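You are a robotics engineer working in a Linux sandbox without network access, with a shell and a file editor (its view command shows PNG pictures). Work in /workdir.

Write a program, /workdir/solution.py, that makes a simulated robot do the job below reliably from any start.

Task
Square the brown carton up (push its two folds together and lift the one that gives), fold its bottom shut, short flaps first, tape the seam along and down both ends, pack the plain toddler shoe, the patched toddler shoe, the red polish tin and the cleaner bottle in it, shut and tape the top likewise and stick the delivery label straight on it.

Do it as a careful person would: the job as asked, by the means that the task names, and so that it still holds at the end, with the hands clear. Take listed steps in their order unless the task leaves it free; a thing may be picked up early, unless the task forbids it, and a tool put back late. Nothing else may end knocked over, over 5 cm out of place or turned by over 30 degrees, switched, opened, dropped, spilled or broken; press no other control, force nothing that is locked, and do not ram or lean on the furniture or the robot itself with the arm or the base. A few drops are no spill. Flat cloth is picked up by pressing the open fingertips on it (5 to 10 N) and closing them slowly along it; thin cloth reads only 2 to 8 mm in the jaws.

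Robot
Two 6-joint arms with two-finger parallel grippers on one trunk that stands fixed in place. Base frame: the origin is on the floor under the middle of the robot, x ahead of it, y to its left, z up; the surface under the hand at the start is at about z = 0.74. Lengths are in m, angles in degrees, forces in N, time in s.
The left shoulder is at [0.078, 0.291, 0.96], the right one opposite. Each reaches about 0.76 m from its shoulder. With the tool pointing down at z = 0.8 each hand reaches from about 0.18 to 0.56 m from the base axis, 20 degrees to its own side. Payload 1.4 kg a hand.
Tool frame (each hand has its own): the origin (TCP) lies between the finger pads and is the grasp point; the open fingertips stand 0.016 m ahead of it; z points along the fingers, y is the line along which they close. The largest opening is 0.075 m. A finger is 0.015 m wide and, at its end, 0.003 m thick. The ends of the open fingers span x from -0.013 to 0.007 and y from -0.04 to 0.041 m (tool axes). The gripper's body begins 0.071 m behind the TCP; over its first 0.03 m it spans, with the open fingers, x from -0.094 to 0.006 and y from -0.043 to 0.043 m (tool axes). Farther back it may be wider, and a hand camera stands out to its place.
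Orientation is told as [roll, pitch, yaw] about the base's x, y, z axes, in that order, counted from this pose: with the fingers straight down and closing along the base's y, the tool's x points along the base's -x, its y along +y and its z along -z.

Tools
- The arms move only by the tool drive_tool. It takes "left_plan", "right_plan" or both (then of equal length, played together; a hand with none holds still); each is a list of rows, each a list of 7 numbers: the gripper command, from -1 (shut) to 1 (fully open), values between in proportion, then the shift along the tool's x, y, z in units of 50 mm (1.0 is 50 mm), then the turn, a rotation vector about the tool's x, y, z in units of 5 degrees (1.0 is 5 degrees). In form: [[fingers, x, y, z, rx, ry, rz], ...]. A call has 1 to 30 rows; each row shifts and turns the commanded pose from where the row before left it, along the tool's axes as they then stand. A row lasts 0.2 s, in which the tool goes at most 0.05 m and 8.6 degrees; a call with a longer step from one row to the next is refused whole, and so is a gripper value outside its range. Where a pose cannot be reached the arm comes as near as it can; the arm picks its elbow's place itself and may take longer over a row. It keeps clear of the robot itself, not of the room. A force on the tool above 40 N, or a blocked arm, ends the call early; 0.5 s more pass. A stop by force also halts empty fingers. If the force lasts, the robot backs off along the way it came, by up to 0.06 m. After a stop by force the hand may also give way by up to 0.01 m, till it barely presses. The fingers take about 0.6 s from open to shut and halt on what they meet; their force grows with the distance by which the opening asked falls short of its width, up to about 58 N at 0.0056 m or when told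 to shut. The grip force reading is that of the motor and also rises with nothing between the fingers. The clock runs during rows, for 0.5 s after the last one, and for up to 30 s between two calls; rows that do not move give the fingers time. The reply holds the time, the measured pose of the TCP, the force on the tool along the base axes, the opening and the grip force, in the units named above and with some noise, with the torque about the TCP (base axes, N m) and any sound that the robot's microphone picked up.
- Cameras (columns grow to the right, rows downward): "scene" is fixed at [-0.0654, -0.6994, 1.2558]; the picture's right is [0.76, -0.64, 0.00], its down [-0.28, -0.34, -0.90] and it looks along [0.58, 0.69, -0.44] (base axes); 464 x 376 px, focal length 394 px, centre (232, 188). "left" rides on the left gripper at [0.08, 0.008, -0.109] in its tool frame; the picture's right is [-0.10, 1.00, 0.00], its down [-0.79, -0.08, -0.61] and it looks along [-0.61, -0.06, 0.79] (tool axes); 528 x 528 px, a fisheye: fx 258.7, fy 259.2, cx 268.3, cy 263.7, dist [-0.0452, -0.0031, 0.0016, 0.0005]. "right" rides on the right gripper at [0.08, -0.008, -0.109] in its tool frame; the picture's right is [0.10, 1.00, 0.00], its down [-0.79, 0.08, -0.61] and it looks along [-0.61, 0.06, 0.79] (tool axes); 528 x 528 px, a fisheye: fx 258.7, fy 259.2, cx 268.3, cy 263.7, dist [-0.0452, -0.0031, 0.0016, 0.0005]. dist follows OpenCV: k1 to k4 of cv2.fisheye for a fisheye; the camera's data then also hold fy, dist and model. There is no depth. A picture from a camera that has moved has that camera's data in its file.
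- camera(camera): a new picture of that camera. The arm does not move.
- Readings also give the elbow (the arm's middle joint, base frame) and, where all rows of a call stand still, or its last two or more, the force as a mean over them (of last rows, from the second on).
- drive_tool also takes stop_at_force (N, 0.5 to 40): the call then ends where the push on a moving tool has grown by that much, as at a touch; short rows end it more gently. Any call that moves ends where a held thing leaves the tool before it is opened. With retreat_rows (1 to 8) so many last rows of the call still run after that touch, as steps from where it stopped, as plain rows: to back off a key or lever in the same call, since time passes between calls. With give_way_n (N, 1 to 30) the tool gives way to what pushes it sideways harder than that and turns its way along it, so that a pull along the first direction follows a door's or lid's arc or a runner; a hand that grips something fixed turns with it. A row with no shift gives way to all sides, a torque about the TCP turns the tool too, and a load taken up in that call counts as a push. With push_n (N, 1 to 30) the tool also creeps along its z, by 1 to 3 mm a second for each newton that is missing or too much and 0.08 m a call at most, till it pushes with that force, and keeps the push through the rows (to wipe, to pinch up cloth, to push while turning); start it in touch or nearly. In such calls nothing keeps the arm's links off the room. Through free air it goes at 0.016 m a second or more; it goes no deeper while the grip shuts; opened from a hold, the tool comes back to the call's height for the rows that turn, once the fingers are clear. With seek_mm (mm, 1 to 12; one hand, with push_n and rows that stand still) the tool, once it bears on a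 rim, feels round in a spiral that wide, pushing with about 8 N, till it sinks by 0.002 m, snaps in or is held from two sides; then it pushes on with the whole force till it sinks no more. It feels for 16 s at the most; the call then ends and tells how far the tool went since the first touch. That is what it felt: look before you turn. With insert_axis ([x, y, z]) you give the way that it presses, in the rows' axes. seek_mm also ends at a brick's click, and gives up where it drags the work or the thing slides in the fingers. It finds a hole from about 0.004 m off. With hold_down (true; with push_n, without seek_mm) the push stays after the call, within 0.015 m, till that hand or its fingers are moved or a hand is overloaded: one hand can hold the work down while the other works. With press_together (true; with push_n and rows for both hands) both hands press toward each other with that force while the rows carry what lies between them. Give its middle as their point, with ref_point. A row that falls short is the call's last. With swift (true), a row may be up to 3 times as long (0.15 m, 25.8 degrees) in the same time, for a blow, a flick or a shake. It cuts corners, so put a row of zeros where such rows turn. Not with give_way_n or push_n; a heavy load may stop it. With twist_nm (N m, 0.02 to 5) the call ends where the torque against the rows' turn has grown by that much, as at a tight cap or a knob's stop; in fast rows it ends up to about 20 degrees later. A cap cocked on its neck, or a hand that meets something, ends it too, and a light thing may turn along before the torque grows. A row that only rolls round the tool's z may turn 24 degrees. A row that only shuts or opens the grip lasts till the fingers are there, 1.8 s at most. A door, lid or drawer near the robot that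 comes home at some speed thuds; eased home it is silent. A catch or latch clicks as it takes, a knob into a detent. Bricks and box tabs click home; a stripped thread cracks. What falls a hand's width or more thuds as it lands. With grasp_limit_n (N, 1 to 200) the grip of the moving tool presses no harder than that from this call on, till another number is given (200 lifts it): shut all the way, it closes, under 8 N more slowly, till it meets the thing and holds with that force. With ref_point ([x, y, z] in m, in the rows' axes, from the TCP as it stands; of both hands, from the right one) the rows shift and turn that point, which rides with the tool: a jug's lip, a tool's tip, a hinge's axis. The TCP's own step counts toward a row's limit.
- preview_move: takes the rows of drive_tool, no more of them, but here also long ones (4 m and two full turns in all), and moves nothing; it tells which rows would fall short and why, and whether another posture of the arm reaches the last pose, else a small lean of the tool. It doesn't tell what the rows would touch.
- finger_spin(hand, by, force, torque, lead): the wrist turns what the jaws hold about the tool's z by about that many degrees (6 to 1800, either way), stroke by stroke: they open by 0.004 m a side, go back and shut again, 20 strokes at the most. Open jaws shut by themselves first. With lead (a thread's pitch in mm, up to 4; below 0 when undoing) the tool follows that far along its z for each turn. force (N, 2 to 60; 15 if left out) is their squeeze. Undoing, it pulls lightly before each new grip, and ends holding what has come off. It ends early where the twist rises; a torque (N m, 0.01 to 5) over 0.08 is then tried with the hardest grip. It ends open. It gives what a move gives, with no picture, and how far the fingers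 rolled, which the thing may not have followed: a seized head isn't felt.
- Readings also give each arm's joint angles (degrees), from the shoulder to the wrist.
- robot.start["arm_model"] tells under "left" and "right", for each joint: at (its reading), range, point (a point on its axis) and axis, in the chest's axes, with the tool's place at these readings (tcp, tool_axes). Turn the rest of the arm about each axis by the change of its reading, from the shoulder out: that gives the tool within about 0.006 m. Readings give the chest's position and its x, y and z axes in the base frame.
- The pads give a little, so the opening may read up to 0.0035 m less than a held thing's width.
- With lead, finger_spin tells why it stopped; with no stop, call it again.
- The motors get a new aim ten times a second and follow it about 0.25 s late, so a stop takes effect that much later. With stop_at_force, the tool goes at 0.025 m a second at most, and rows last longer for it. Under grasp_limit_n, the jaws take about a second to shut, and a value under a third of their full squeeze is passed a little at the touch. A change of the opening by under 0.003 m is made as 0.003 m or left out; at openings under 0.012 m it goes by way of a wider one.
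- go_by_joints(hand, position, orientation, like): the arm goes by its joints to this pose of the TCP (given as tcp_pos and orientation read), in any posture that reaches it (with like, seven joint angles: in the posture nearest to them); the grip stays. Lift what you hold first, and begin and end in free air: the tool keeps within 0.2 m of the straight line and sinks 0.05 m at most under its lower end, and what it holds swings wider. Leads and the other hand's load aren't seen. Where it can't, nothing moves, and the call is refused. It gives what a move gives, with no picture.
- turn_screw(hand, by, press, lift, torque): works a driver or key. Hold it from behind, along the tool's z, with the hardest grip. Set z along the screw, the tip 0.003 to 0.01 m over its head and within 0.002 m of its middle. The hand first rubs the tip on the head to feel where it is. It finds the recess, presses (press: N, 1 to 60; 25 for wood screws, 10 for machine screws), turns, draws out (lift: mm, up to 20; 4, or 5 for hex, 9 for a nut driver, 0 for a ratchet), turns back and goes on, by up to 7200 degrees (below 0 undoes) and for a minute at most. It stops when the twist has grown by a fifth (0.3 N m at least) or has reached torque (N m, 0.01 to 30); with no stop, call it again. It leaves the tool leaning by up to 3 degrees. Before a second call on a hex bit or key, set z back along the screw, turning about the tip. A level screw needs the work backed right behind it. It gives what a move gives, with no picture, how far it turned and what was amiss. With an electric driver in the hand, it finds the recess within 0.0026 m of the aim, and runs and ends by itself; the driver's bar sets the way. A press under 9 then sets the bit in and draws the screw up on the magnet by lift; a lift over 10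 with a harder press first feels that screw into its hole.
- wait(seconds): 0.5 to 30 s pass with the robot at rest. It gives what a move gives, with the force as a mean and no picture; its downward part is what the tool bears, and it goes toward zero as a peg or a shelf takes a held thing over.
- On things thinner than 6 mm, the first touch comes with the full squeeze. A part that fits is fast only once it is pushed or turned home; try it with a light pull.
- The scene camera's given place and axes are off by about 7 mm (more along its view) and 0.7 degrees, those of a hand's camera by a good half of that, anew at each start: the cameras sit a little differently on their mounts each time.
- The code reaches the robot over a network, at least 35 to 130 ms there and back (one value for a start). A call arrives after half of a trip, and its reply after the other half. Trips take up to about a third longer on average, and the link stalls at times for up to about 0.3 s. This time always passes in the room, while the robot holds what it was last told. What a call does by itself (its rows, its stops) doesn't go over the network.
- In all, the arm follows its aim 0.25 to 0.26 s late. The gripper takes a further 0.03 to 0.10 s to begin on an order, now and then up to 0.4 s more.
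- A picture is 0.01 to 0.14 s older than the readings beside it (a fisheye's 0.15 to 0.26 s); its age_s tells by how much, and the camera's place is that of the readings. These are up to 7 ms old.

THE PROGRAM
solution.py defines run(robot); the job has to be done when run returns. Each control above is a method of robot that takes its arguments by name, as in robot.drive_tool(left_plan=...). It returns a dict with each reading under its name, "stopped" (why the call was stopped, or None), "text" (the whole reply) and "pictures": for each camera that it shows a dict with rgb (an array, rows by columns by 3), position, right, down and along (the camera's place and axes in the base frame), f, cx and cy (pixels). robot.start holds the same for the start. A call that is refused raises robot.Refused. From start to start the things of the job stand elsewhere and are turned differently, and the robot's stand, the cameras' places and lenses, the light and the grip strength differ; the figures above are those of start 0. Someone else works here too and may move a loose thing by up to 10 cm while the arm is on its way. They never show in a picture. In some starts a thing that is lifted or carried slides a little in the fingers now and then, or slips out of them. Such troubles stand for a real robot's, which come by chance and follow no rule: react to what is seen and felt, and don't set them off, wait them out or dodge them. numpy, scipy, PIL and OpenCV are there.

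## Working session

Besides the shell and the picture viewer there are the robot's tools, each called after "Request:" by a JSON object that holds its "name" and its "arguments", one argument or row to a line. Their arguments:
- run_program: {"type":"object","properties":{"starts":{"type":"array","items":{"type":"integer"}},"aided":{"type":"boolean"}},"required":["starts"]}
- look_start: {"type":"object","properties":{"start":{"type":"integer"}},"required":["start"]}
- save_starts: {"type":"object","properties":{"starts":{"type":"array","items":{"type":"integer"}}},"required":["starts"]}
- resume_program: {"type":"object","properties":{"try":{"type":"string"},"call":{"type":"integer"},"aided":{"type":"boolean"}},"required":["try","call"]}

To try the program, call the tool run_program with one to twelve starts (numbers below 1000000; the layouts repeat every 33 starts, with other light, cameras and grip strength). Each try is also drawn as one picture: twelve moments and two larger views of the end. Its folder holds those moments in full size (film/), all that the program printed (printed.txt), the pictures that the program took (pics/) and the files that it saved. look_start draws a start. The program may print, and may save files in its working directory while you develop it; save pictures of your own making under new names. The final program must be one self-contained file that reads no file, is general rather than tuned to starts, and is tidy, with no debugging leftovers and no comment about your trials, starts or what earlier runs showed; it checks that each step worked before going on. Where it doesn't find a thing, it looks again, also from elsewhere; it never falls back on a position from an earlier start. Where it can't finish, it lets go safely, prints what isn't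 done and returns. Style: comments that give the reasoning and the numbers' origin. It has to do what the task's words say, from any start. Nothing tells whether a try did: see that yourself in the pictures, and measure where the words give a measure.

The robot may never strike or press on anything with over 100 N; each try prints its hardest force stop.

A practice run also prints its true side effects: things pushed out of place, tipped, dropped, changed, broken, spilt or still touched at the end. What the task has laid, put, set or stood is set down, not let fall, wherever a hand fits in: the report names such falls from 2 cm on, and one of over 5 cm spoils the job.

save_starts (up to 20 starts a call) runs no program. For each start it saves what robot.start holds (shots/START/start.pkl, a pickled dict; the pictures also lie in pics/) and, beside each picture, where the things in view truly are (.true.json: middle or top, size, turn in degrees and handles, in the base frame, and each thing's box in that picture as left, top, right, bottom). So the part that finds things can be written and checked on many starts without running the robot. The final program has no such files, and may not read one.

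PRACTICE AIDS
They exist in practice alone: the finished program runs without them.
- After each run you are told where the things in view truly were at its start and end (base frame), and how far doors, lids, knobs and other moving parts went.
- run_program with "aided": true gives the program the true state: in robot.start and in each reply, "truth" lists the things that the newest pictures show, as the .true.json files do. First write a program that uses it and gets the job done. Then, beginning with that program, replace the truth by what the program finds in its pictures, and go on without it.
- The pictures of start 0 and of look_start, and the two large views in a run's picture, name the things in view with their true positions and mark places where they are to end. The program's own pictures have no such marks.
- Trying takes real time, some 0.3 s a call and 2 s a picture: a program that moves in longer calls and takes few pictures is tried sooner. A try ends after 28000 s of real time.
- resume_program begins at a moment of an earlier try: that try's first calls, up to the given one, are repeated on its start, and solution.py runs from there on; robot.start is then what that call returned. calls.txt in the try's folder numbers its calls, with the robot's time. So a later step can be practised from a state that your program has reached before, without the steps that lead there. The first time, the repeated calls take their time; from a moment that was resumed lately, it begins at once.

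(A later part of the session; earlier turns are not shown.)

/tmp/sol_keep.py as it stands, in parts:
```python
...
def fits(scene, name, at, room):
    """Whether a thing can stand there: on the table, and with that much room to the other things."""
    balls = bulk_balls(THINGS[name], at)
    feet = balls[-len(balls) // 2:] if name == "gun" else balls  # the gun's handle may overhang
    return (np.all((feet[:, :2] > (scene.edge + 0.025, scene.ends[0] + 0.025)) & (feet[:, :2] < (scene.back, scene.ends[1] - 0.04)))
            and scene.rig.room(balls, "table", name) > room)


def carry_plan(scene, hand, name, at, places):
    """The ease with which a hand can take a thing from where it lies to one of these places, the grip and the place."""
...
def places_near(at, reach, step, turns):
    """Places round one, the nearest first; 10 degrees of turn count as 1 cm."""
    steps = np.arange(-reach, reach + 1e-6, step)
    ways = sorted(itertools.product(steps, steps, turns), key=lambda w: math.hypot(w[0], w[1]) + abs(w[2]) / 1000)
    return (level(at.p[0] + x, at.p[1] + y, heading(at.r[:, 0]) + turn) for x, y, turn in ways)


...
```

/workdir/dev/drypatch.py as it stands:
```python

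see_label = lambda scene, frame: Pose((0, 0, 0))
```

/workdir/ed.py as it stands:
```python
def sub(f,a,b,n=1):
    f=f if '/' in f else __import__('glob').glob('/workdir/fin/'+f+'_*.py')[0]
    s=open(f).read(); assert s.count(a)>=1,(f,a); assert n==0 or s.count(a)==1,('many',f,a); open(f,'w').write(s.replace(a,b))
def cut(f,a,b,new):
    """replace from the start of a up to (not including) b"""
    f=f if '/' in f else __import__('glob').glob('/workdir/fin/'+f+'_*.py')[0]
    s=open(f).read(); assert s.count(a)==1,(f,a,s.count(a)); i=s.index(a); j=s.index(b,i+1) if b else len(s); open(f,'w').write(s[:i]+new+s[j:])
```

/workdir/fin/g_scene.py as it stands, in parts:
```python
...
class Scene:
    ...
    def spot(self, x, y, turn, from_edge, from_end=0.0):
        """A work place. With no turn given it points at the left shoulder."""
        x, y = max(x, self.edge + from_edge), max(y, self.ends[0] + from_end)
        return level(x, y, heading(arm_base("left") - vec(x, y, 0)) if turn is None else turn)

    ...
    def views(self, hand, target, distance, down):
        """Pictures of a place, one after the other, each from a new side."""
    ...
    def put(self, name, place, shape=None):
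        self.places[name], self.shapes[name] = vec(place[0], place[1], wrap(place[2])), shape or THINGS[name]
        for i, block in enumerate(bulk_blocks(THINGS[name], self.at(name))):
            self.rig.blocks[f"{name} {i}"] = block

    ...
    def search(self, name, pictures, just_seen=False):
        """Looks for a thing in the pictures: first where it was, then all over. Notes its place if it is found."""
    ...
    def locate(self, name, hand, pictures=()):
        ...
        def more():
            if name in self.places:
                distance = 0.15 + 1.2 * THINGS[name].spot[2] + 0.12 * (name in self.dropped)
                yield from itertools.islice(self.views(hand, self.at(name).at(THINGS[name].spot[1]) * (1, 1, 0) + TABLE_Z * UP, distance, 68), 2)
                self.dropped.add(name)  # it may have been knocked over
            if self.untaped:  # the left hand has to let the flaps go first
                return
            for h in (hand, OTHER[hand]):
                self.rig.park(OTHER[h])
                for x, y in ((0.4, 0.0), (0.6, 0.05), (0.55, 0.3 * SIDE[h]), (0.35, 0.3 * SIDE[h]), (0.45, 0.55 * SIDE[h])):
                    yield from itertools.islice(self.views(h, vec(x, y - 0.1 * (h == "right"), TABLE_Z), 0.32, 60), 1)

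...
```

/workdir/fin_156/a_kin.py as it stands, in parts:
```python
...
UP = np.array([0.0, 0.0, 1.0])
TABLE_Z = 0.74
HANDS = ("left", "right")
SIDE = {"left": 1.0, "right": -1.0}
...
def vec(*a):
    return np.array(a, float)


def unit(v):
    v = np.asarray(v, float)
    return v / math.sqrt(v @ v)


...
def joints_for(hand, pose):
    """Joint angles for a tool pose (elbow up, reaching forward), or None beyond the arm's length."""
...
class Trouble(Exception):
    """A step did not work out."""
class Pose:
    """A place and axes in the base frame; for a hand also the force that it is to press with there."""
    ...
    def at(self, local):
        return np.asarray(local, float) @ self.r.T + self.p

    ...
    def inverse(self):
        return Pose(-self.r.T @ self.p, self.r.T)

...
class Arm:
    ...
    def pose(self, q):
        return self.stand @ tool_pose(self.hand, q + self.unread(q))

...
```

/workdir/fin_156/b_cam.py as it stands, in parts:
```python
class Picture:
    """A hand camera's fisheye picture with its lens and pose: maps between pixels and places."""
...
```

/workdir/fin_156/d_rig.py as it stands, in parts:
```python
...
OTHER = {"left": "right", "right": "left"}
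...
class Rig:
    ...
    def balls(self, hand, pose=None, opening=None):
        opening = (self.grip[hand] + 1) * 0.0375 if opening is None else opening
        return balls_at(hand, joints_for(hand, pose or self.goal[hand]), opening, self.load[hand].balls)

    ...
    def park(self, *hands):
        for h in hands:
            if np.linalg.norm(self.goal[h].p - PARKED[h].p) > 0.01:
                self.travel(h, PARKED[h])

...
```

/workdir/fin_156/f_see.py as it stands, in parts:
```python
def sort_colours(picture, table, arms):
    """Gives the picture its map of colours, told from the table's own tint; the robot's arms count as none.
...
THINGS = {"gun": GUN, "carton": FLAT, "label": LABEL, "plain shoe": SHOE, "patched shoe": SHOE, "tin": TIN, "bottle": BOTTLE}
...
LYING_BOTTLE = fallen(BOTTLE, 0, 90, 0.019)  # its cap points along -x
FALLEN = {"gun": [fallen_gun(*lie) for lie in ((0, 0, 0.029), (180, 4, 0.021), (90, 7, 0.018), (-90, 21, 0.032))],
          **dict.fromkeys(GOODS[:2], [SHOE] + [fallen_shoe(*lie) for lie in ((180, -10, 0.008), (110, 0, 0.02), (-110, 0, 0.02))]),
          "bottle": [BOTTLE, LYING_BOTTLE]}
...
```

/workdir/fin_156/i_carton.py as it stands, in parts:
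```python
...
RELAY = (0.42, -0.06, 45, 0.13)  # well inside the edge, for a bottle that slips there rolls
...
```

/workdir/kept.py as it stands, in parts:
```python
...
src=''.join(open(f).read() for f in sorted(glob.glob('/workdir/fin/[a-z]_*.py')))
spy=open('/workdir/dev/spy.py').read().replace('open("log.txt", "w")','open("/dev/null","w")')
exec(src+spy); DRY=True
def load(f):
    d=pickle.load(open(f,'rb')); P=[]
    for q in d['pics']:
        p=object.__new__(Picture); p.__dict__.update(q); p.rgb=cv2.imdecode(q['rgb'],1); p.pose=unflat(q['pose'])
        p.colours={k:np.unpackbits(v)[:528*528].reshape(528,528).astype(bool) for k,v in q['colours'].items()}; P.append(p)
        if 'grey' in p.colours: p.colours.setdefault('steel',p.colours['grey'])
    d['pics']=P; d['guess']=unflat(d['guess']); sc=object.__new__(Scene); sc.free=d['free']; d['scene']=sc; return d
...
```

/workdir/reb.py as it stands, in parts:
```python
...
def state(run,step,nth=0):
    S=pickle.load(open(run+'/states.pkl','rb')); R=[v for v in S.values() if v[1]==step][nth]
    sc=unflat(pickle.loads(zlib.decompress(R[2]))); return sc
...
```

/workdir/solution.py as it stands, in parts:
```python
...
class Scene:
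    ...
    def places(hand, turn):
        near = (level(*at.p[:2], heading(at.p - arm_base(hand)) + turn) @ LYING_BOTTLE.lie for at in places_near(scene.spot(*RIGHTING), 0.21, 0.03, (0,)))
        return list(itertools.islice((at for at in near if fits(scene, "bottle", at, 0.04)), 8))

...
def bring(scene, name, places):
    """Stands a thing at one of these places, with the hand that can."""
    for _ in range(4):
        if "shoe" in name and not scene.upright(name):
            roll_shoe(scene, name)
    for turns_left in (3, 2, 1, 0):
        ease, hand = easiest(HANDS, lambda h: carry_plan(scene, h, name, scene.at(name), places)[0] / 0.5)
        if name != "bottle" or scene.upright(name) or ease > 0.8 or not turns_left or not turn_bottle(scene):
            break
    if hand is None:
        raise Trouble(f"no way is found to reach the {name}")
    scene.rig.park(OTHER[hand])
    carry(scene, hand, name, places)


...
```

View /workdir/runs/157_start450/film.png

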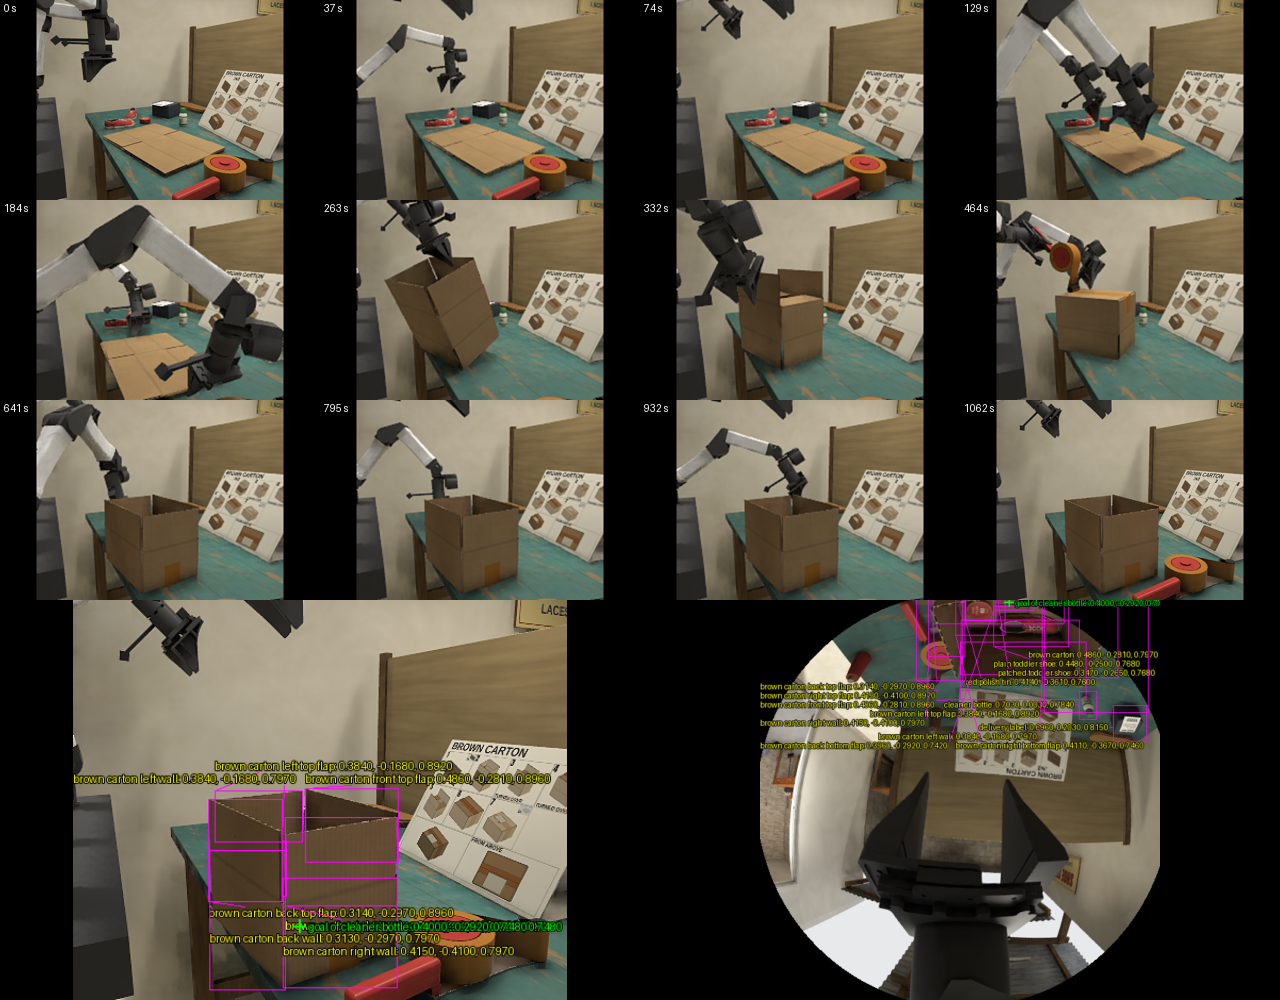

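```bash
cd /workdir && ls runs/157_start450/pics/*.png | tail -26 | xargs -n1 basename | tr '\n' ' '; python3 show.py 157_start450 4 0.62 -18:-2; cat fin/k_job.py; cat go.py
```

```text
532_left.png 537_left.png 551_right.png 554_right.png 557_right.png 562_right.png 573_right.png 578_left.png 583_left.png 596_right.png 599_right.png 602_right.png 605_right.png 611_right.png 615_right.png 622_right.png 625_right.png 632_right.png 635_right.png 642_right.png 645_right.png 652_right.png 655_right.png 659_right.png 664_right.png 676_right.png runs/157_start450 16


def put_gun_back(scene):
    def away():  # at its handle or at its roll; 5 cm and 30 degrees are allowed
        ends = cuboid((0, 0.125), (0,), (0,))
        return np.linalg.norm(scene.at("gun").at(ends) - scene.home.at(ends), axis=1).max() > 0.029

    if scene.home is None:
        return
    right_gun(scene)
    if away():
        scene.rig.park("left")
        carry(scene, "right", "gun", list(places_near(scene.home, 0.01, 0.01, (0, -5, 5))))
        scene.locate("gun", "right")
        if away():
            raise Trouble("the gun does not lie where it was found")


# Each step: what it does, the function and its further arguments, and how many steps to go back if it fails.
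STEPS = (("look round", (Scene.survey,), 0),
         ("put the tape gun aside", (put_gun_aside,), 0),
         ("put the goods aside", (put_goods_aside,), 0),
         ("slide the flat carton into reach", (slide_flat,), 0),
         ("square the carton up", (square_up,), 1),
         ("stand it bottom up", (stand_up, FIRST_STAND), 0),
         ("fold the short bottom flaps", (fold_short, FIRST_STAND), 0),
         ("bring it between the hands", (shift, SEALING), 0),
         ("have the tape gun ready", (put_gun_aside,), 0),
         ("fold the long bottom flaps", (fold_long,), 0),
         ("tape the bottom", (tape,), 2),
         ("put the tape gun aside again", (put_gun_aside,), 0),
         ("tip the carton over", (tip_over,), 0),
         ("stand it upright", (stand_up, PACKING), 0),
         *((f"pack the {name}", (pack, name), 0) for name in GOODS),
         ("bring the carton between the hands", (shift, SEALING), 0),
         ("fold the short top flaps", (fold_short, SEALING), 0),
         ("set it straight again", (shift, SEALING), 0),
         ("have the tape gun ready again", (put_gun_aside,), 0),
         ("fold the long top flaps", (fold_long,), 0),
         ("tape the top", (tape,), 2),
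         ("put the tape gun down", (put_gun_down,), 0),
         ("stick the label on", (stick_label,), 0),
         ("see that the label lies straight", (check_label,), 0),
         ("put the tape gun back", (put_gun_back,), 0),
         ("take the hands away", (lambda scene: scene.rig.park(*HANDS),), 0))


def let_go(scene):
    """After a setback: draws the hands back, puts down what they still hold, and parks them.

    A hand that holds flaps down stays, unless the gun has fallen: getting that back takes room.
    """
    rig = scene.rig

    def loosen(h):
        if scene.held[h]:
            name, grip = scene.held[h]
            rig.fingers(rows=5, force=grip.force, **{h: 0})
            if grip.widths[0] < rig.opening(h) < grip.widths[1]:
                return
            under = rig.pose(h) @ grip.pose.inverse()
            scene.put(name, (*under.p[:2], heading(under.r[:, 0])))  # it has fallen about there
            scene.dropped.add(name)
        release(scene, h, max(rig.opening(h) + 0.012, 0.02))

    def draw_back(h):
        if np.linalg.norm(rig.pose(h).p - PARKED[h].p) > 0.03:
            rig.move(speed=0.05, **{h: clear_of(rig.pose(h), 0.03)})

    def unload(h):
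        if scene.held[h]:
            name, grip = scene.held[h]
            places = (at @ scene.shapes[name].lie for at in places_near(level(*scene.places[name]), 0.12, 0.02, (0, -20, 20)))
            set_down(scene, h, best(places, lambda at: fits(scene, name, at, 0.01) and grip_ease(scene, h, name, at, grip), f"put the {name} down"))

    def attempt(action, argument):
        with contextlib.suppress(Exception):  # each of these is worth doing even if the one before has failed
            action(argument)

    def free_hands():
        return ("right",) if holds_flaps(scene) else HANDS

    for hand in free_hands():
        attempt(loosen, hand)
    if scene.untaped and ("gun" in scene.dropped or not holds_flaps(scene)):
        attempt(free_flaps, scene)
    for action, hand in itertools.product((draw_back, unload, rig.park), free_hands()):
        attempt(action, hand)
    if scene.carton:
        attempt(scene.locate_carton, "right")


def run(robot):
    robot = spied(robot)  # dev
    scene, done, setbacks = Scene(Rig(robot)), 0, collections.Counter()
    done = resumed(scene)  # dev
    while done < len(STEPS):
        what, (step, *arguments), back = STEPS[done]
        if checkpoint(scene, done): return  # dev
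        try:
            step(scene, *arguments)
            done += 1
        except Exception as trouble:  # whatever it is, a refused call too: the hands have to let go safely
            print(f"Trying to {what}: {trouble}")
            if halted(scene, trouble): return  # dev
            setbacks[done] += 1
            if setbacks[done] > 5:
                scene.hold = None
                # The last two steps tidy up, and are still tried.
                following = max(done + 1, len(STEPS) - 2)
                print("Not done:", "; ".join(what for what, _, _ in STEPS[done:following]))
                done = following
            else:
                done -= back
            let_go(scene)
# go.py [run call] [until=N] [halt=0] [dry=0] [end=file]: build the development program, and dry-run it when it resumes
import sys,glob,pickle,subprocess
opt=dict(a.split('=') for a in sys.argv[1:] if '=' in a); pos=[a for a in sys.argv[1:] if '=' not in a]; R=None
if pos:
    run=sorted(glob.glob('runs/'+pos[0]+'*'))[0]; S=pickle.load(open(run+'/states.pkl','rb'))
    R=[v for v in S.values() if v[1]==int(pos[1])][int(opt.get('nth',0))]; print(run,'call',R[0])
src=''.join(open(f).read() for f in sorted(glob.glob('fin/[a-z]_*.py')))+open('dev/spy.py').read()
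if 'end' in opt: src+=open(opt['end']).read()
src+='UNTIL = %s\nHALT = %s\nRESUME = %r\n'%(opt.get('until',-1),opt.get('halt',1),R)
open('solution.py','w').write(src); compile(src,'solution.py','exec')
if R and opt.get('dry','1')=='1': subprocess.run('python3 dry.py',shell=True)
```

View /workdir/v/m1.png

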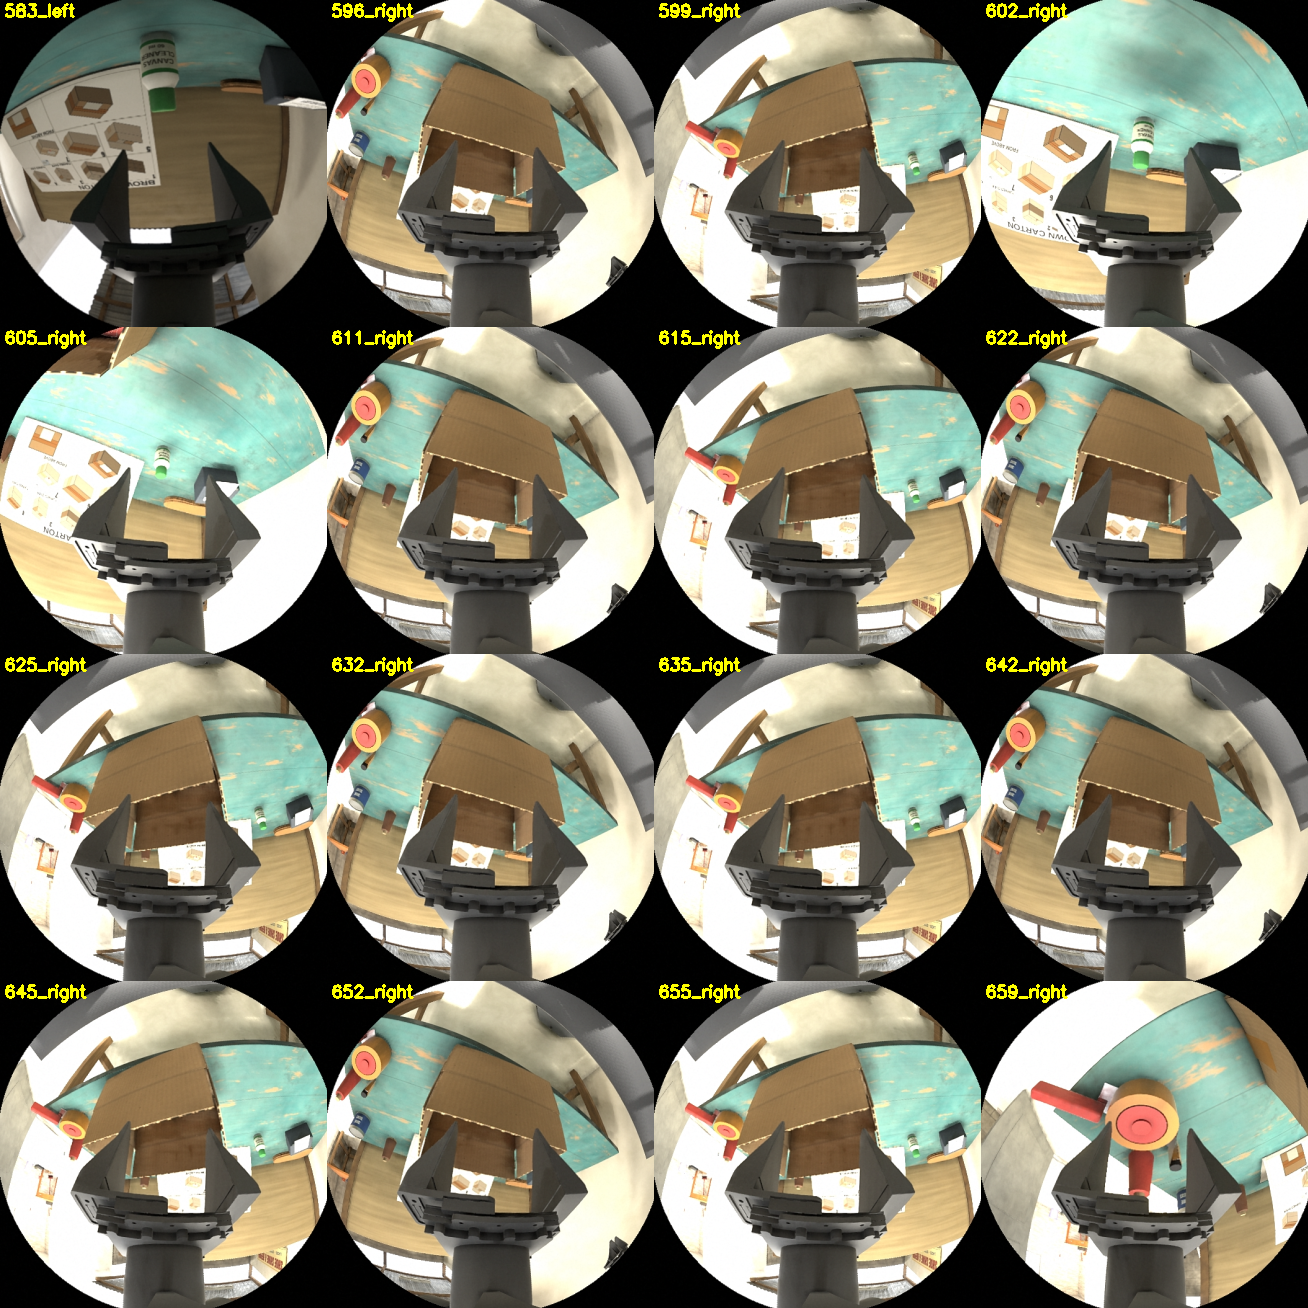

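```bash
cd /workdir && cat fin/b_cam.py; grep -n "def picture" -A14 fin/d_rig.py; grep -n "^def \|^class \|    def " fin/a_kin.py; cat runs/157_start450/pics/602_right.json | head -c 900; echo; cat t_442.py; sed -n 1,60p t_drop.py
```

```text
class Picture:
    """A hand camera's fisheye picture with its lens and pose: maps between pixels and places."""

    def __init__(self, data):
        self.rgb = np.asarray(data["rgb"])
        u, _, vt = np.linalg.svd(np.column_stack([data["right"], data["down"], data["along"]]))
        self.pose = Pose(data["position"], u @ vt)
        self.f = vec(data["f"], data["fy"])
        self.c = vec(data["cx"], data["cy"]) - 0.5  # the pixels' middles lie on whole numbers here
        self.angles = np.linspace(0, 1.6, 400)
        self.radii = self.angles * (1 + sum(k * self.angles ** (2 * i + 2) for i, k in enumerate(data["dist"])))

    def pixels(self, points):
        q = self.pose.local(points)
        out = np.maximum(np.hypot(q[..., :1], q[..., 1:2]), 1e-12)
        return q[..., :2] / out * np.interp(np.arctan2(out, q[..., 2:]), self.angles, self.radii) * self.f + self.c

    def rays(self, pixels):
        q = (np.asarray(pixels, float) - self.c) / self.f
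        out = np.maximum(np.hypot(q[..., :1], q[..., 1:]), 1e-12)
        angle = np.interp(out, self.radii, self.angles)
        return np.concatenate([q / out * np.sin(angle), np.cos(angle)], axis=-1) @ self.pose.r.T

    def sample(self, image, points):
        """The values of an image of this picture's size where the points show in it."""
        at = self.pixels(points).astype(np.float32)
        return cv2.remap(image, at[..., 0], at[..., 1], cv2.INTER_LINEAR)
89:    def picture(self, hand):
90-        self.wait(0.5)  # a picture is up to 0.26 s old, and the hand has to be at rest by then
91-        picture = Picture(self.robot.camera(camera=hand)["pictures"][hand])
92-        picture.pose = self.pose(hand) @ self.arms[hand].mount
93-        return picture
94-
95-    def _command(self, hand, goal):
96-        q, load = self.arms[hand].readings(goal), self.load[hand]
97-        if q is not None:
98-            q = q + self.trim[hand] + give_under(hand, q, load.middle, load.weight * UP) + give_under(hand, q, load.point, goal.push)
99-        if q is None or max(np.max(JOINT_LO - q), np.max(q - JOINT_HI)) > 8:
100-            raise Trouble(f"the {hand} hand cannot reach {np.round(goal.p, 3)}")
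101-        # A few degrees beyond a wrist stop: keep the TCP's place and give up that much of the turn.
102-        place, low, high = tool_pose(hand, q).p, JOINT_LO + 0.3, JOINT_HI - 0.3
103-        for _ in range(6):
27:def vec(*a):
31:def unit(v):
36:def cross(a, b):
40:def cs(deg):
44:def rot(axis, deg):
53:def rot_z(deg):
57:def wrap(deg):
61:def heading(v):
65:def turn_between(r0, r1):
70:def from_rpy(rpy):
74:def to_rpy(r):
78:def tool_axes(z, x):
93:def arm_base(hand):
97:def arm_frames(hand, q):
113:def joints_for(hand, pose):
140:def joint_margin(q):
145:def margin(hand, *poses):
149:class Trouble(Exception):
153:class Pose:
156:    def __init__(self, p, r=np.eye(3), push=(0, 0, 0)):
159:    def __matmul__(self, other):
162:    def at(self, local):
165:    def local(self, points):
168:    def inverse(self):
171:    def shifted(self, by):
174:    def pressing(self, push):
177:    def toward(self, other, share):
182:def tool_pose(hand, q):
187:def nudged(pose, by):
191:class Arm:
197:    def __init__(self, hand, mount, errors=np.zeros((3, 6))):
203:    def unread(self, q):
207:    def pose(self, q):
210:    def readings(self, pose):
{"position": [0.4826, -0.1044, 0.9114], "right": [-0.4989, 0.8649, -0.0556], "down": [0.2701, 0.2161, 0.9382], "along": [0.8235, 0.453, -0.3414], "f": 258.7, "cx": 268.3, "cy": 263.7, "fy": 259.2, "dist": [-0.0452, -0.0031, 0.0016, 0.0005], "model": "fisheye", "age_s": 0.207}
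from reb import *
sc=state('runs/152_start409',17); rig=sc.rig
print('back',sc.back,'edge',sc.edge,{k:(b[0].p.round(3),b[1].round(3)) for k,b in rig.blocks.items() if k.startswith(('instr','label','carton'))})
for turn in (210,200,220):
  sc.put('bottle',(0.586-0.0445*cs(turn)[0]*-1*1,-0.083+0.0445*cs(turn)[1],turn),LYING_BOTTLE)
  at=sc.at('bottle'); print(turn,'middle',at.at((0,0,0.0445)).round(3),'cap',at.at((0,0,0.089)).round(3))
  for h in HANDS:
    R=[]
    for askew in (0,20,-20,35,-35):
      for lean in (0,20,35,48,58,-20,-35,-50):
        for end in (0,180):
          g=lying_grip(end+askew,lean); pose=at@g.pose; m=margin(h,pose,clear_of(pose))
          if m>0:
            b=rig.balls(h,pose,g.opening); gaps=sorted((round(1000*gap_to_block(b,*bl)),k) for k,bl in rig.blocks.items() if not k.startswith(('bottle','table')))[:2]
            R.append((gaps[0][0],askew,lean,end,round(m),gaps))
    print(h,*sorted(R)[::-1][:5],sep='\n   ')
# dry Monte Carlo: a good lies at a random place along its way; does pack() find a plan?
import sys,re,pickle,glob,os,time,numpy as np
s=open('/workdir/dry.py').read().split("if __name__")[0]
s=s.replace("ns['DRY']=ns['HALT']=True;","ns['DRY']=True; ns['HALT']=False;").replace("    try: g.run(Fake())","    hook(g,ns)\n    try: g.run(Fake())")
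s=s[:s.index("    L=open('log.txt')")]+"    return open('log.txt').read()\n"
exec(s)
first,last=int(sys.argv[1]),int(sys.argv[2])
runs=[r for r in sorted(glob.glob('/workdir/runs/15[12]_start*')) if '396' not in r]
for seed in range(first,last):
    rng=np.random.default_rng(seed); run=runs[rng.integers(len(runs))]; step=int(rng.integers(14,18))
    R=[v for v in pickle.load(open(run+'/states.pkl','rb')).values() if v[1]==step][0]; info=[]
    def hook(g,ns):
        ns['UNTIL']=step+1; name=g.GOODS[step-14]; res=ns['resumed']
        def resumed(sc):
            n=res(sc); sc=ns['SPY'].scene
            shapes=g.FALLEN.get(name,[g.THINGS[name]]); k=0 if rng.random()<0.45 else int(rng.integers(len(shapes)))
            if name=='bottle' and rng.random()<0.5: k=1
            a,b,c=sc.at(name).p,sc.spot(*g.RELAY).p,sc.carton.frame().p
            for _ in range(500):
                p=(a+(b-a)*rng.random() if rng.random()<0.4 else b+(c-b)*rng.random())+rng.normal(size=3)*0.045
                sc.put(name,(p[0],p[1],rng.uniform(-180,180)),shapes[k])
                balls=g.bulk_balls(g.THINGS[name],sc.at(name))
                if p[0]>sc.edge+0.03 and sc.rig.room(balls,'table',name)>0: break
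            info.append('%s lie%d %s gap%d'%(name,k,np.round(sc.places[name],2),1000*g.gap_to_block(balls,*sc.carton.block())))
            near=sorted((round(1000*g.gap_to_block(balls,*b)),k) for k,b in sc.rig.blocks.items() if not k.startswith((name,'table')))[:2]
            info.append(str(near)+' E%.2f'%sc.edge)
            return n
        ns['resumed']=resumed
    t0=time.time(); L=one(R,'mc%d'%(first)); T=[l[9:110] for l in L.split('\n') if l.startswith('TROUBLE')]
    print(seed,os.path.basename(run),*info,'%.0fs'%(time.time()-t0),'FAIL' if len(T)>5 else 'ok',len(T),'|'.join(dict.fromkeys(T)),flush=True)
```

```bash
cd /workdir && cat reb.py; sed -n 113,139p fin/a_kin.py; sed -n 191,212p fin/a_kin.py; cat > t_450.py <<'E'
from reb import *
import json
sc=state('runs/156_start450',17); rig=sc.rig
J=lambda f: json.load(open(f))
def pic(n,h='right'):
    d=J(f'runs/157_start450/pics/{n}_{h}.json'); d['rgb']=cv2.imread(f'runs/157_start450/pics/{n}_{h}.png')[...,::-1]
    p=Picture(d)
    m0=J(f'runs/157_start450/pics/000_{h}.json'); 
    r=np.column_stack([unit(vec(0.1*-SIDE[h],1,0)),unit(vec(-0.79,-0.08*SIDE[h],-0.61)),unit(vec(-0.61,-0.06*SIDE[h],0.79))]); u,_,vt=np.linalg.svd(r)
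    tcp=p.pose@Pose(vec(0.08,0.008*SIDE[h],-0.109),u@vt).inverse()
    q=joints_for(h,tcp); p.pose=rig.arms[h].pose(q)@rig.arms[h].mount
    sort_colours(p,sc.tint[h],rig.balls(h,rig.arms[h].pose(q)))
    return p
P=[pic(602),pic(605)]
print([p.pose.p.round(3) for p in P])
for shape in FALLEN['bottle']:
    FALLEN0=FALLEN['bottle']; FALLEN['bottle']=[shape]
    sc.put('bottle',(0.705,0.005,0)); sc.dropped.add('bottle'); print(sc.search('bottle',P),sc.places['bottle'].round(3)); FALLEN['bottle']=FALLEN0
relays=[at for at in places_near(sc.spot(*RELAY), 0.06, 0.02, (0,)) if fits(sc,'bottle',at,0.02)][:20]
for x in (0.70,0.705,0.71,0.715,0.72,0.73):
    for y in (0.0,0.01,-0.01):
        sc.put('bottle',(x,y,0)); print(x,y,[round(carry_plan(sc,h,'bottle',sc.at('bottle'),relays)[0],2) for h in HANDS],end='; ')
    print()
E
sed -i 's/open("\/dev\/null","w")/open("\/dev\/stdout","w")/' /dev/null; timeout 200 python3 t_450.py
```

```text
# offline: a run's scene and pictures rebuilt with the code in fin/
import glob,json,os,sys,pickle,zlib,re
src=''.join(open(f).read() for f in sorted(glob.glob('/workdir/'+os.environ.get('FIN','fin')+'/[a-z]_*.py')))+open('/workdir/dev/spy.py').read().replace('open("log.txt", "w")','__import__("sys").stdout')
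exec(compile(src,'fin','exec')); KEEP=False
class _S: now={}; truth={}
SPY=_S()
def state(run,step,nth=0):
    S=pickle.load(open(run+'/states.pkl','rb')); R=[v for v in S.values() if v[1]==step][nth]
    sc=unflat(pickle.loads(zlib.decompress(R[2]))); return sc
def raw(f):
    d=json.load(open(f[:-4]+'.json')); d['rgb']=cv2.imread(f)[:,:,::-1].copy(); return Picture(d)
def rebuilt(sc,run,f,other=None):
    h='left' if 'left' in os.path.basename(f) else 'right'; P=raw(f)
    st=pickle.load(open('/workdir/shots/0/start.pkl','rb'))
    mount0=Pose(st[h+'_tcp_pos'],from_rpy(st[h+'_orientation'])).inverse()@Picture(st['pictures'][h]).pose
    q=joints_for(h,P.pose@mount0.inverse()); A=sc.rig.arms[h]; pose=A.pose(q); P.pose=pose@A.mount
    o=OTHER[h]; balls=np.vstack([sc.rig.balls(h,pose,0.075),sc.rig.balls(o,other or PARKED[o],0.075)])
    sort_colours(P,sc.tint[h],balls); return P
def joints_for(hand, pose):
    """Joint angles for a tool pose (elbow up, reaching forward), or None beyond the arm's length."""
    s, r = SIDE[hand], pose.r
    w = pose.p - HAND_LENGTH * r[:, 2] - TCP_OFFSET * r[:, 0] - arm_base(hand)
    yaw = math.atan2(w[1], w[0])
    c, n = math.cos(yaw), math.sin(yaw)
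    local = np.array([[c, n, 0], [-n, c, 0], [0, 0, 1.0]]) @ r
    z = local[:, 2]
    pitch = math.atan2(-z[2], z[0])
    if pitch < -math.pi / 2:
        pitch += 2 * math.pi
    swing = math.asin(max(-1.0, min(1.0, z[1])))
    out = math.hypot(w[0], w[1]) - SHOULDER_R - WRIST_LINK * math.cos(pitch)
    high = w[2] + WRIST_LINK * math.sin(pitch)
    span, fore = math.hypot(out, high), math.hypot(*FOREARM)
    bend = (span ** 2 - UPPER_ARM ** 2 - fore ** 2) / (2 * UPPER_ARM * fore)
    if abs(bend) >= 1:
        return None
    bend = math.acos(bend)
    q2 = math.atan2(out, high) - math.atan2(fore * math.sin(bend), UPPER_ARM + fore * math.cos(bend))
    q3 = bend + math.atan2(FOREARM[1], FOREARM[0])
    q4 = (pitch - q2 - q3 + 1.5 * math.pi) % (2 * math.pi) - math.pi
    below = vec(-math.sin(pitch), 0, -math.cos(pitch))
    roll = math.atan2(np.dot(cross(below, local[:, 0]), z), np.dot(below, local[:, 0]))
    return np.degrees([-s * yaw, q2, q3, q4, math.pi / 2 + s * swing, -s * roll])


class Arm:
    """Where an arm's hand and camera truly lie for its joint readings."""

    # The likely sizes of its errors (m and degrees): the joints' zeros, the place of its foot, the camera's mount.
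    LIKELY = np.array([(0.6, 0.6, 0.6, 1.8, 1.8, 1.8), (0.0045, 0.0045, 0.0015, 0.3, 0.3, 0.01), (0.0035,) * 3 + (0.3,) * 3])

    def __init__(self, hand, mount, errors=np.zeros((3, 6))):
        foot = Pose(arm_base(hand))
        self.hand, self.zeros, self.mount = hand, errors[0], nudged(mount, errors[2])
        # Pictures of the table show the feet 1.2 mm low and leaning back by 0.85 degrees on average.
        self.stand = nudged(foot, errors[1] + vec(0, 0, -0.0012, 0, -0.85, 0)) @ foot.inverse()

    def unread(self, q):
        """What the readings leave out: the zeros, and half a degree of droop in a level wrist."""
        return self.zeros + vec(0, 0, 0, 0.5 * cs(q[1] + q[2] + q[3] - 90)[0], 0, 0)

    def pose(self, q):
        return self.stand @ tool_pose(self.hand, q + self.unread(q))

    def readings(self, pose):
        q = joints_for(self.hand, self.stand.inverse() @ pose)
        return None if q is None else q - self.unread(q)
[array([ 0.475, -0.108,  0.915]), array([ 0.417, -0.136,  1.05 ])]
   search bottle 0.705 0.003 0 q0.62 
True [0.705 0.003 0.   ]
   search bottle 0.739 0.019 206 q0.63 [1. 0. 0.]
True [   0.739    0.019 -153.75 ]
0.7 0.0 [1, 1]; 0.7 0.01 [1, 1]; 0.7 -0.01 [1, 1]; 
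0.705 0.0 [1, 1]; 0.705 0.01 [1, 1]; 0.705 -0.01 [1, 1]; 
0.71 0.0 [1, 1]; 0.71 0.01 [1, 1]; 0.71 -0.01 [1, 1]; 
0.715 0.0 [1, 1]; 0.715 0.01 [1, 1]; 0.715 -0.01 [1, 1]; 
0.72 0.0 [1, 1]; 0.72 0.01 [1, 1]; 0.72 -0.01 [1, 1]; 
0.73 0.0 [1, 1]; 0.73 0.01 [1, 1]; 0.73 -0.01 [1, 1]; sed: couldn't edit /dev/null: not a regular file
```

```bash
cd /workdir && python3 - <<'E'
from ed import *
sub('g','''                distance = 0.15 + 1.2 * THINGS[name].spot[2] + 0.12 * (name in self.dropped)
                yield from itertools.islice(self.views(hand, self.at(name).at(THINGS[name].spot[1]) * (1, 1, 0) + TABLE_Z * UP, distance, 68), 2)
''','''                target = self.at(name).at(THINGS[name].spot[1]) * (1, 1, 0) + TABLE_Z * UP
                distance = 0.15 + 1.2 * THINGS[name].spot[2] + 0.12 * (name in self.dropped)
                if name in self.dropped and self.attempts[name] > 2:  # from one side, a thing that stands may look like one that lies
                    yield from itertools.islice(self.views(OTHER[hand], target, distance, 68), 1)
                    self.rig.park(OTHER[hand])
                yield from itertools.islice(self.views(hand, target, distance, 68), 2)
''')
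sub('h','''    if hand is None:
        raise Trouble(f"no way is found to reach the {name}")
''','''    if hand is None:
        scene.dropped.add(name)  # it may lie otherwise than it seemed, and is looked at again
        raise Trouble(f"no way is found to reach the {name}")
''')
E
grep -n "bring(" fin/*.py | cut -c1-200; grep -n "def put_goods_aside" -A22 fin/*.py | cut -c1-220; grep -n "def put_gun_aside" -A25 fin/*.py | cut -c1-220;  grep -n "def right_gun" -A28 fin/*.py | cut -c1-220
cat >> t_450.py <<'E'
print()
for Q in ([pic(578,'left'),P[0]],[pic(578,'left'),P[1]]):
  print(Q[0].pose.p.round(2))
  for shape in FALLEN['bottle']:
    FALLEN0=FALLEN['bottle']; FALLEN['bottle']=[shape]
    sc.put('bottle',(0.739,0.019,206),LYING_BOTTLE); sc.dropped.add('bottle'); sc.search('bottle',Q); FALLEN['bottle']=FALLEN0
E
timeout 200 python3 t_450.py | tail -6; cat dry.py | head -70
```

```text
fin/h_goods.py:246:def bring(scene, name, places):
fin/h_goods.py:313:        bring(scene, name, list(itertools.islice(relays, 60)))
fin/i_carton.py:220:            bring(scene, name, list(itertools.islice(places, 40)))
fin/i_carton.py:212:def put_goods_aside(scene):
fin/i_carton.py-213-    scene.rig.park("right")
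fin/i_carton.py-214-    for name in GOODS:
fin/i_carton.py-215-        at = scene.known(name, "left")
fin/i_carton.py-216-        if in_the_way(name, at, scene.room, 0.012):
fin/i_carton.py-217-            turns = range(-90, 91, 30) if "shoe" in name else (0,)
fin/i_carton.py-218-            places = (to for to in places_near(level(*scene.places[name]), 0.4, 0.025, turns) if math.dist(to.p[:2], arm_base("left")[:2]) < 0.56
fin/i_carton.py-219-                      and fits(scene, name, to, 0.03) and not in_the_way(name, to, scene.room, 0.025))
fin/i_carton.py-220-            bring(scene, name, list(itertools.islice(places, 40)))
fin/i_carton.py-221-    scene.rig.park(*HANDS)
fin/i_carton.py-222-
fin/i_carton.py-223-
fin/i_carton.py-224-def slide_flat(scene):
fin/i_carton.py-225-    """Drags the flat carton to its place under both hands' fingertips; only the pads' corners have any friction."""
fin/i_carton.py-226-    rig, to = scene.rig, scene.spot(*SQUARING)
fin/i_carton.py-227-    for leans in ((33, 25, 40, 48), (33, 25, 40, 48), (25, 33, 40, 48), (20, 28, 40, 48)):  # from about 45 on, the pads lift off
fin/i_carton.py-228-        flat = scene.locate("carton", "right")
fin/i_carton.py-229-        if np.linalg.norm(flat.p - to.p) < 0.015 and abs(heading(to.r.T @ flat.r[:, 0])) < 5:
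fin/i_carton.py-230-            return
fin/i_carton.py-231-        way = sliding(flat, to)
fin/i_carton.py-232-
fin/i_carton.py-233-        def finger(h, at, up=0.0, push=vec(0, 0, 0), how=None):
fin/i_carton.py-234-            lean, swing = how or hold[h]
fin/i_carton.py:195:def put_gun_aside(scene):
fin/i_carton.py-196-    """The gun has to be out of the carton's room, and to lie so that the hand can take it for taping."""
fin/i_carton.py-197-    def suits(at, slack):
fin/i_carton.py-198-        return (grip_ease(scene, "right", "gun", at, GUN_WORK) > 0.6 + 15 * slack and not in_the_way("gun", at, scene.room, 0.012 + slack)
fin/i_carton.py-199-                and fits(scene, "gun", at, 0.008 + slack))
fin/i_carton.py-200-
fin/i_carton.py-201-    if scene.home is None:
fin/i_carton.py-202-        scene.room = work_room(scene)
fin/i_carton.py-203-        scene.home = scene.rest = scene.at("gun")
fin/i_carton.py-204-    put_gun_down(scene)
fin/i_carton.py-205-    right_gun(scene)
fin/i_carton.py-206-    if not suits(scene.at("gun"), 0):
fin/i_carton.py-207-        places = (at for slack in (0.014, 0.005) for at in places_near(level(*GUN_REST), 0.18, 0.02, range(-30, 31, 10)) if suits(at, slack))
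fin/i_carton.py-208-        carry(scene, "right", "gun", list(itertools.islice(places, 10)))
fin/i_carton.py-209-    scene.rest = scene.at("gun")
fin/i_carton.py-210-
fin/i_carton.py-211-
fin/i_carton.py-212-def put_goods_aside(scene):
fin/i_carton.py-213-    scene.rig.park("right")
fin/i_carton.py-214-    for name in GOODS:
fin/i_carton.py-215-        at = scene.known(name, "left")
fin/i_carton.py-216-        if in_the_way(name, at, scene.room, 0.012):
fin/i_carton.py-217-            turns = range(-90, 91, 30) if "shoe" in name else (0,)
fin/i_carton.py-218-            places = (to for to in places_near(level(*scene.places[name]), 0.4, 0.025, turns) if math.dist(to.p[:2], arm_base("left")[:2]) < 0.56
fin/i_carton.py-219-                      and fits(scene, name, to, 0.03) and not in_the_way(name, to, scene.room, 0.025))
fin/i_carton.py-220-            bring(scene, name, list(itertools.islice(places, 40)))
fin/i_carton.py:173:def right_gun(scene):
fin/i_carton.py-174-    """After a fall: finds the gun, and gets it back on to its plate and into reach."""
fin/i_carton.py-175-    for _ in range(8):
fin/i_carton.py-176-        at = scene.known("gun", "right")
fin/i_carton.py-177-        mend = drag_gun if gun_ease(scene, at) < 0.4 else topple_gun if edgewise(at) else turn_gun_over if at.r[2, 2] < 0 else None
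fin/i_carton.py-178-        if mend is None:
fin/i_carton.py-179-            return
fin/i_carton.py-180-        scene.rig.park("left")
fin/i_carton.py-181-        try:
fin/i_carton.py-182-            mend(scene, at)
fin/i_carton.py-183-        finally:
fin/i_carton.py-184-            scene.dropped.add("gun")
fin/i_carton.py-185-    raise Trouble("the gun does not get back on to its plate")
fin/i_carton.py-186-
fin/i_carton.py-187-
fin/i_carton.py-188-def put_gun_down(scene):
fin/i_carton.py-189-    if scene.held["right"]:
fin/i_carton.py-190-        set_down(scene, "right", scene.rest)
fin/i_carton.py-191-    with contextlib.suppress(Trouble):  # if it has fallen, the arms had better know where it lies
fin/i_carton.py-192-        scene.known("gun", "right")
fin/i_carton.py-193-
fin/i_carton.py-194-
fin/i_carton.py-195-def put_gun_aside(scene):
fin/i_carton.py-196-    """The gun has to be out of the carton's room, and to lie so that the hand can take it for taping."""
fin/i_carton.py-197-    def suits(at, slack):
fin/i_carton.py-198-        return (grip_ease(scene, "right", "gun", at, GUN_WORK) > 0.6 + 15 * slack and not in_the_way("gun", at, scene.room, 0.012 + slack)
fin/i_carton.py-199-                and fits(scene, "gun", at, 0.008 + slack))
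fin/i_carton.py-200-
fin/i_carton.py-201-    if scene.home is None:
[0.48 0.11 0.91]
   search bottle 0.709 0.004 0 q0.57 
   search bottle 0.790 -0.047 180 q0.69 [1. 0. 0.]
[0.48 0.11 0.91]
   search bottle 0.708 0.004 0 q0.58 
   search bottle 0.802 -0.073 205 q0.57 [1. 0. 0.]
# dry run of solution.py against an ideal robot, with the perception taken out: dry.py [state files or run dirs]
import pickle,sys,os,glob,time,numpy as np
src=open('/workdir/solution.py').read(); start0=pickle.load(open('/workdir/shots/0/start.pkl','rb'))
for m in ("the carton has slipped from between the hands","the fingertips have slipped off a fold","the fold has not risen with the fingers","the strip of tape is not whole","the carton does not stand firm against the roller","the long flaps have not gone down"): src=src.replace('raise Trouble("%s")'%m,'pass')
src=src.replace('if not rips():','if 0:').replace('if up < lid - 0.006:','if beyond > 0:')
def one(R,tag,full=True):
    os.makedirs('/tmp/dry/'+tag,exist_ok=True); os.chdir('/tmp/dry/'+tag); t0=time.time()
    ns={}; exec(compile(src,'/workdir/solution.py','exec'),ns); g=type('G',(),{})(); g.__dict__=ns
    if R: ns['RESUME']=R
    ns['DRY']=ns['HALT']=True; ns['print']=lambda *a,**k: (print(*a,**k) if k else None); ns.pop('dev_end',None)
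    old=g.unflat(pickle.loads(g.zlib.decompress(ns['RESUME'][2])))
    class Fake:
        class Refused(Exception): pass
        def __init__(s): s.r=dict(start0,text='',stopped=None,truth=None); s.P=dict(old.rig.aim); s.show(); s.start=s.r
        def show(s):
            for h in g.HANDS: s.r[h+'_tcp_pos']=s.P[h].p; s.r[h+'_orientation']=g.to_rpy(s.P[h].r)
            return s.r
        def camera(s,**k): return s.r
        def wait(s,**k): return s.r
        def go_by_joints(s,**k): return s.r
        def drive_tool(s,**k):
            s.r=dict(s.r)
            for h in g.HANDS:
                for row in k.get(h+'_plan',[]):
                    row=np.array(row); assert np.linalg.norm(row[1:4])<=1 and np.linalg.norm(row[4:])<=8.6/5,row
                    s.P[h]=s.P[h]@g.Pose(row[1:4]*0.05,g.Rotation.from_rotvec(np.radians(row[4:]*5)).as_matrix()); s.r[h+'_opening']=(row[0]+1)*0.0375
            return s.show()
    g.Scene.look=lambda s,h: None; g.Scene.search=lambda s,n,p: s.put(n,s.places[n],s.shapes[n]) or s.dropped.discard(n) or True; g.Scene.fit_carton=lambda s,p,c,*a,**k: (c,1.0)
    ns['seen_in_carton']=lambda *a: True; ns['check_gun']=lambda s: g.GUN_WORK; ns['check_grip']=ns['check_flap']=lambda *a: None; ns['feel_table']=lambda *a: 0.0
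    exec(open('/workdir/dev/drypatch.py').read(),ns)
    cmd=g.Rig._command; over={}; out={}
    def command(s,h,goal):
        q=s.arms[h].readings(goal)
        if q is not None:
            o=max(np.max(g.JOINT_LO-q),np.max(q-g.JOINT_HI))
            if o>0: k=list(ns['STATES'].values())[-1][1]; over[k,h[0]]=max(over.get((k,h[0]),0),round(o,1))
        if len(s.load[h].balls):
            k=list(ns['STATES'].values())[-1][1]; e=round(1000*(goal.at(s.load[h].middle)[0]-ns['SPY'].scene.edge))
            if e<50: out[k]=min(out.get(k,99),e)
        return cmd(s,h,goal)
    g.Rig._command=command
    play=g.Rig._play; near={}
    def _play(s,aims,o):
        r=play(s,aims,o); gap=g.gap_between(*[s.balls(h) for h in g.HANDS])
        if gap<0.012: k=list(ns['STATES'].values())[-1][1]; near[k]=min(near.get(k,99),round(1000*gap))
        return r
    g.Rig._play=_play
    try: g.run(Fake())
    except Exception: import traceback; traceback.print_exc(limit=-3)
    L=open('log.txt').read().split('\n'); step='';low=[]
    for l in L:
        if l.startswith('=='): step=l.split()[1]
        if l.startswith('   best') and float(l.split()[-1])<0.5: low.append(step+':'+l[8:])
        if l.startswith('TROUBLE'): low.append(step+':'+l)
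    print(tag,'dry to step',step,'%.0fs'%(time.time()-t0),'over',' '.join('%d%s:%g'%(*k,v) for k,v in over.items()),'out',out,'|'.join(low),flush=True)
if __name__=='__main__':
    if len(sys.argv)==1: one(None,'resume')
    for f in sys.argv[1:]:
        f=os.path.join('/workdir',f); S=pickle.load(open(f if f.endswith('.pkl') else f+'/states.pkl','rb'))
        one([v for v in S.values() if v[1]==1][0],os.path.basename(f).replace('.pkl',''))
```

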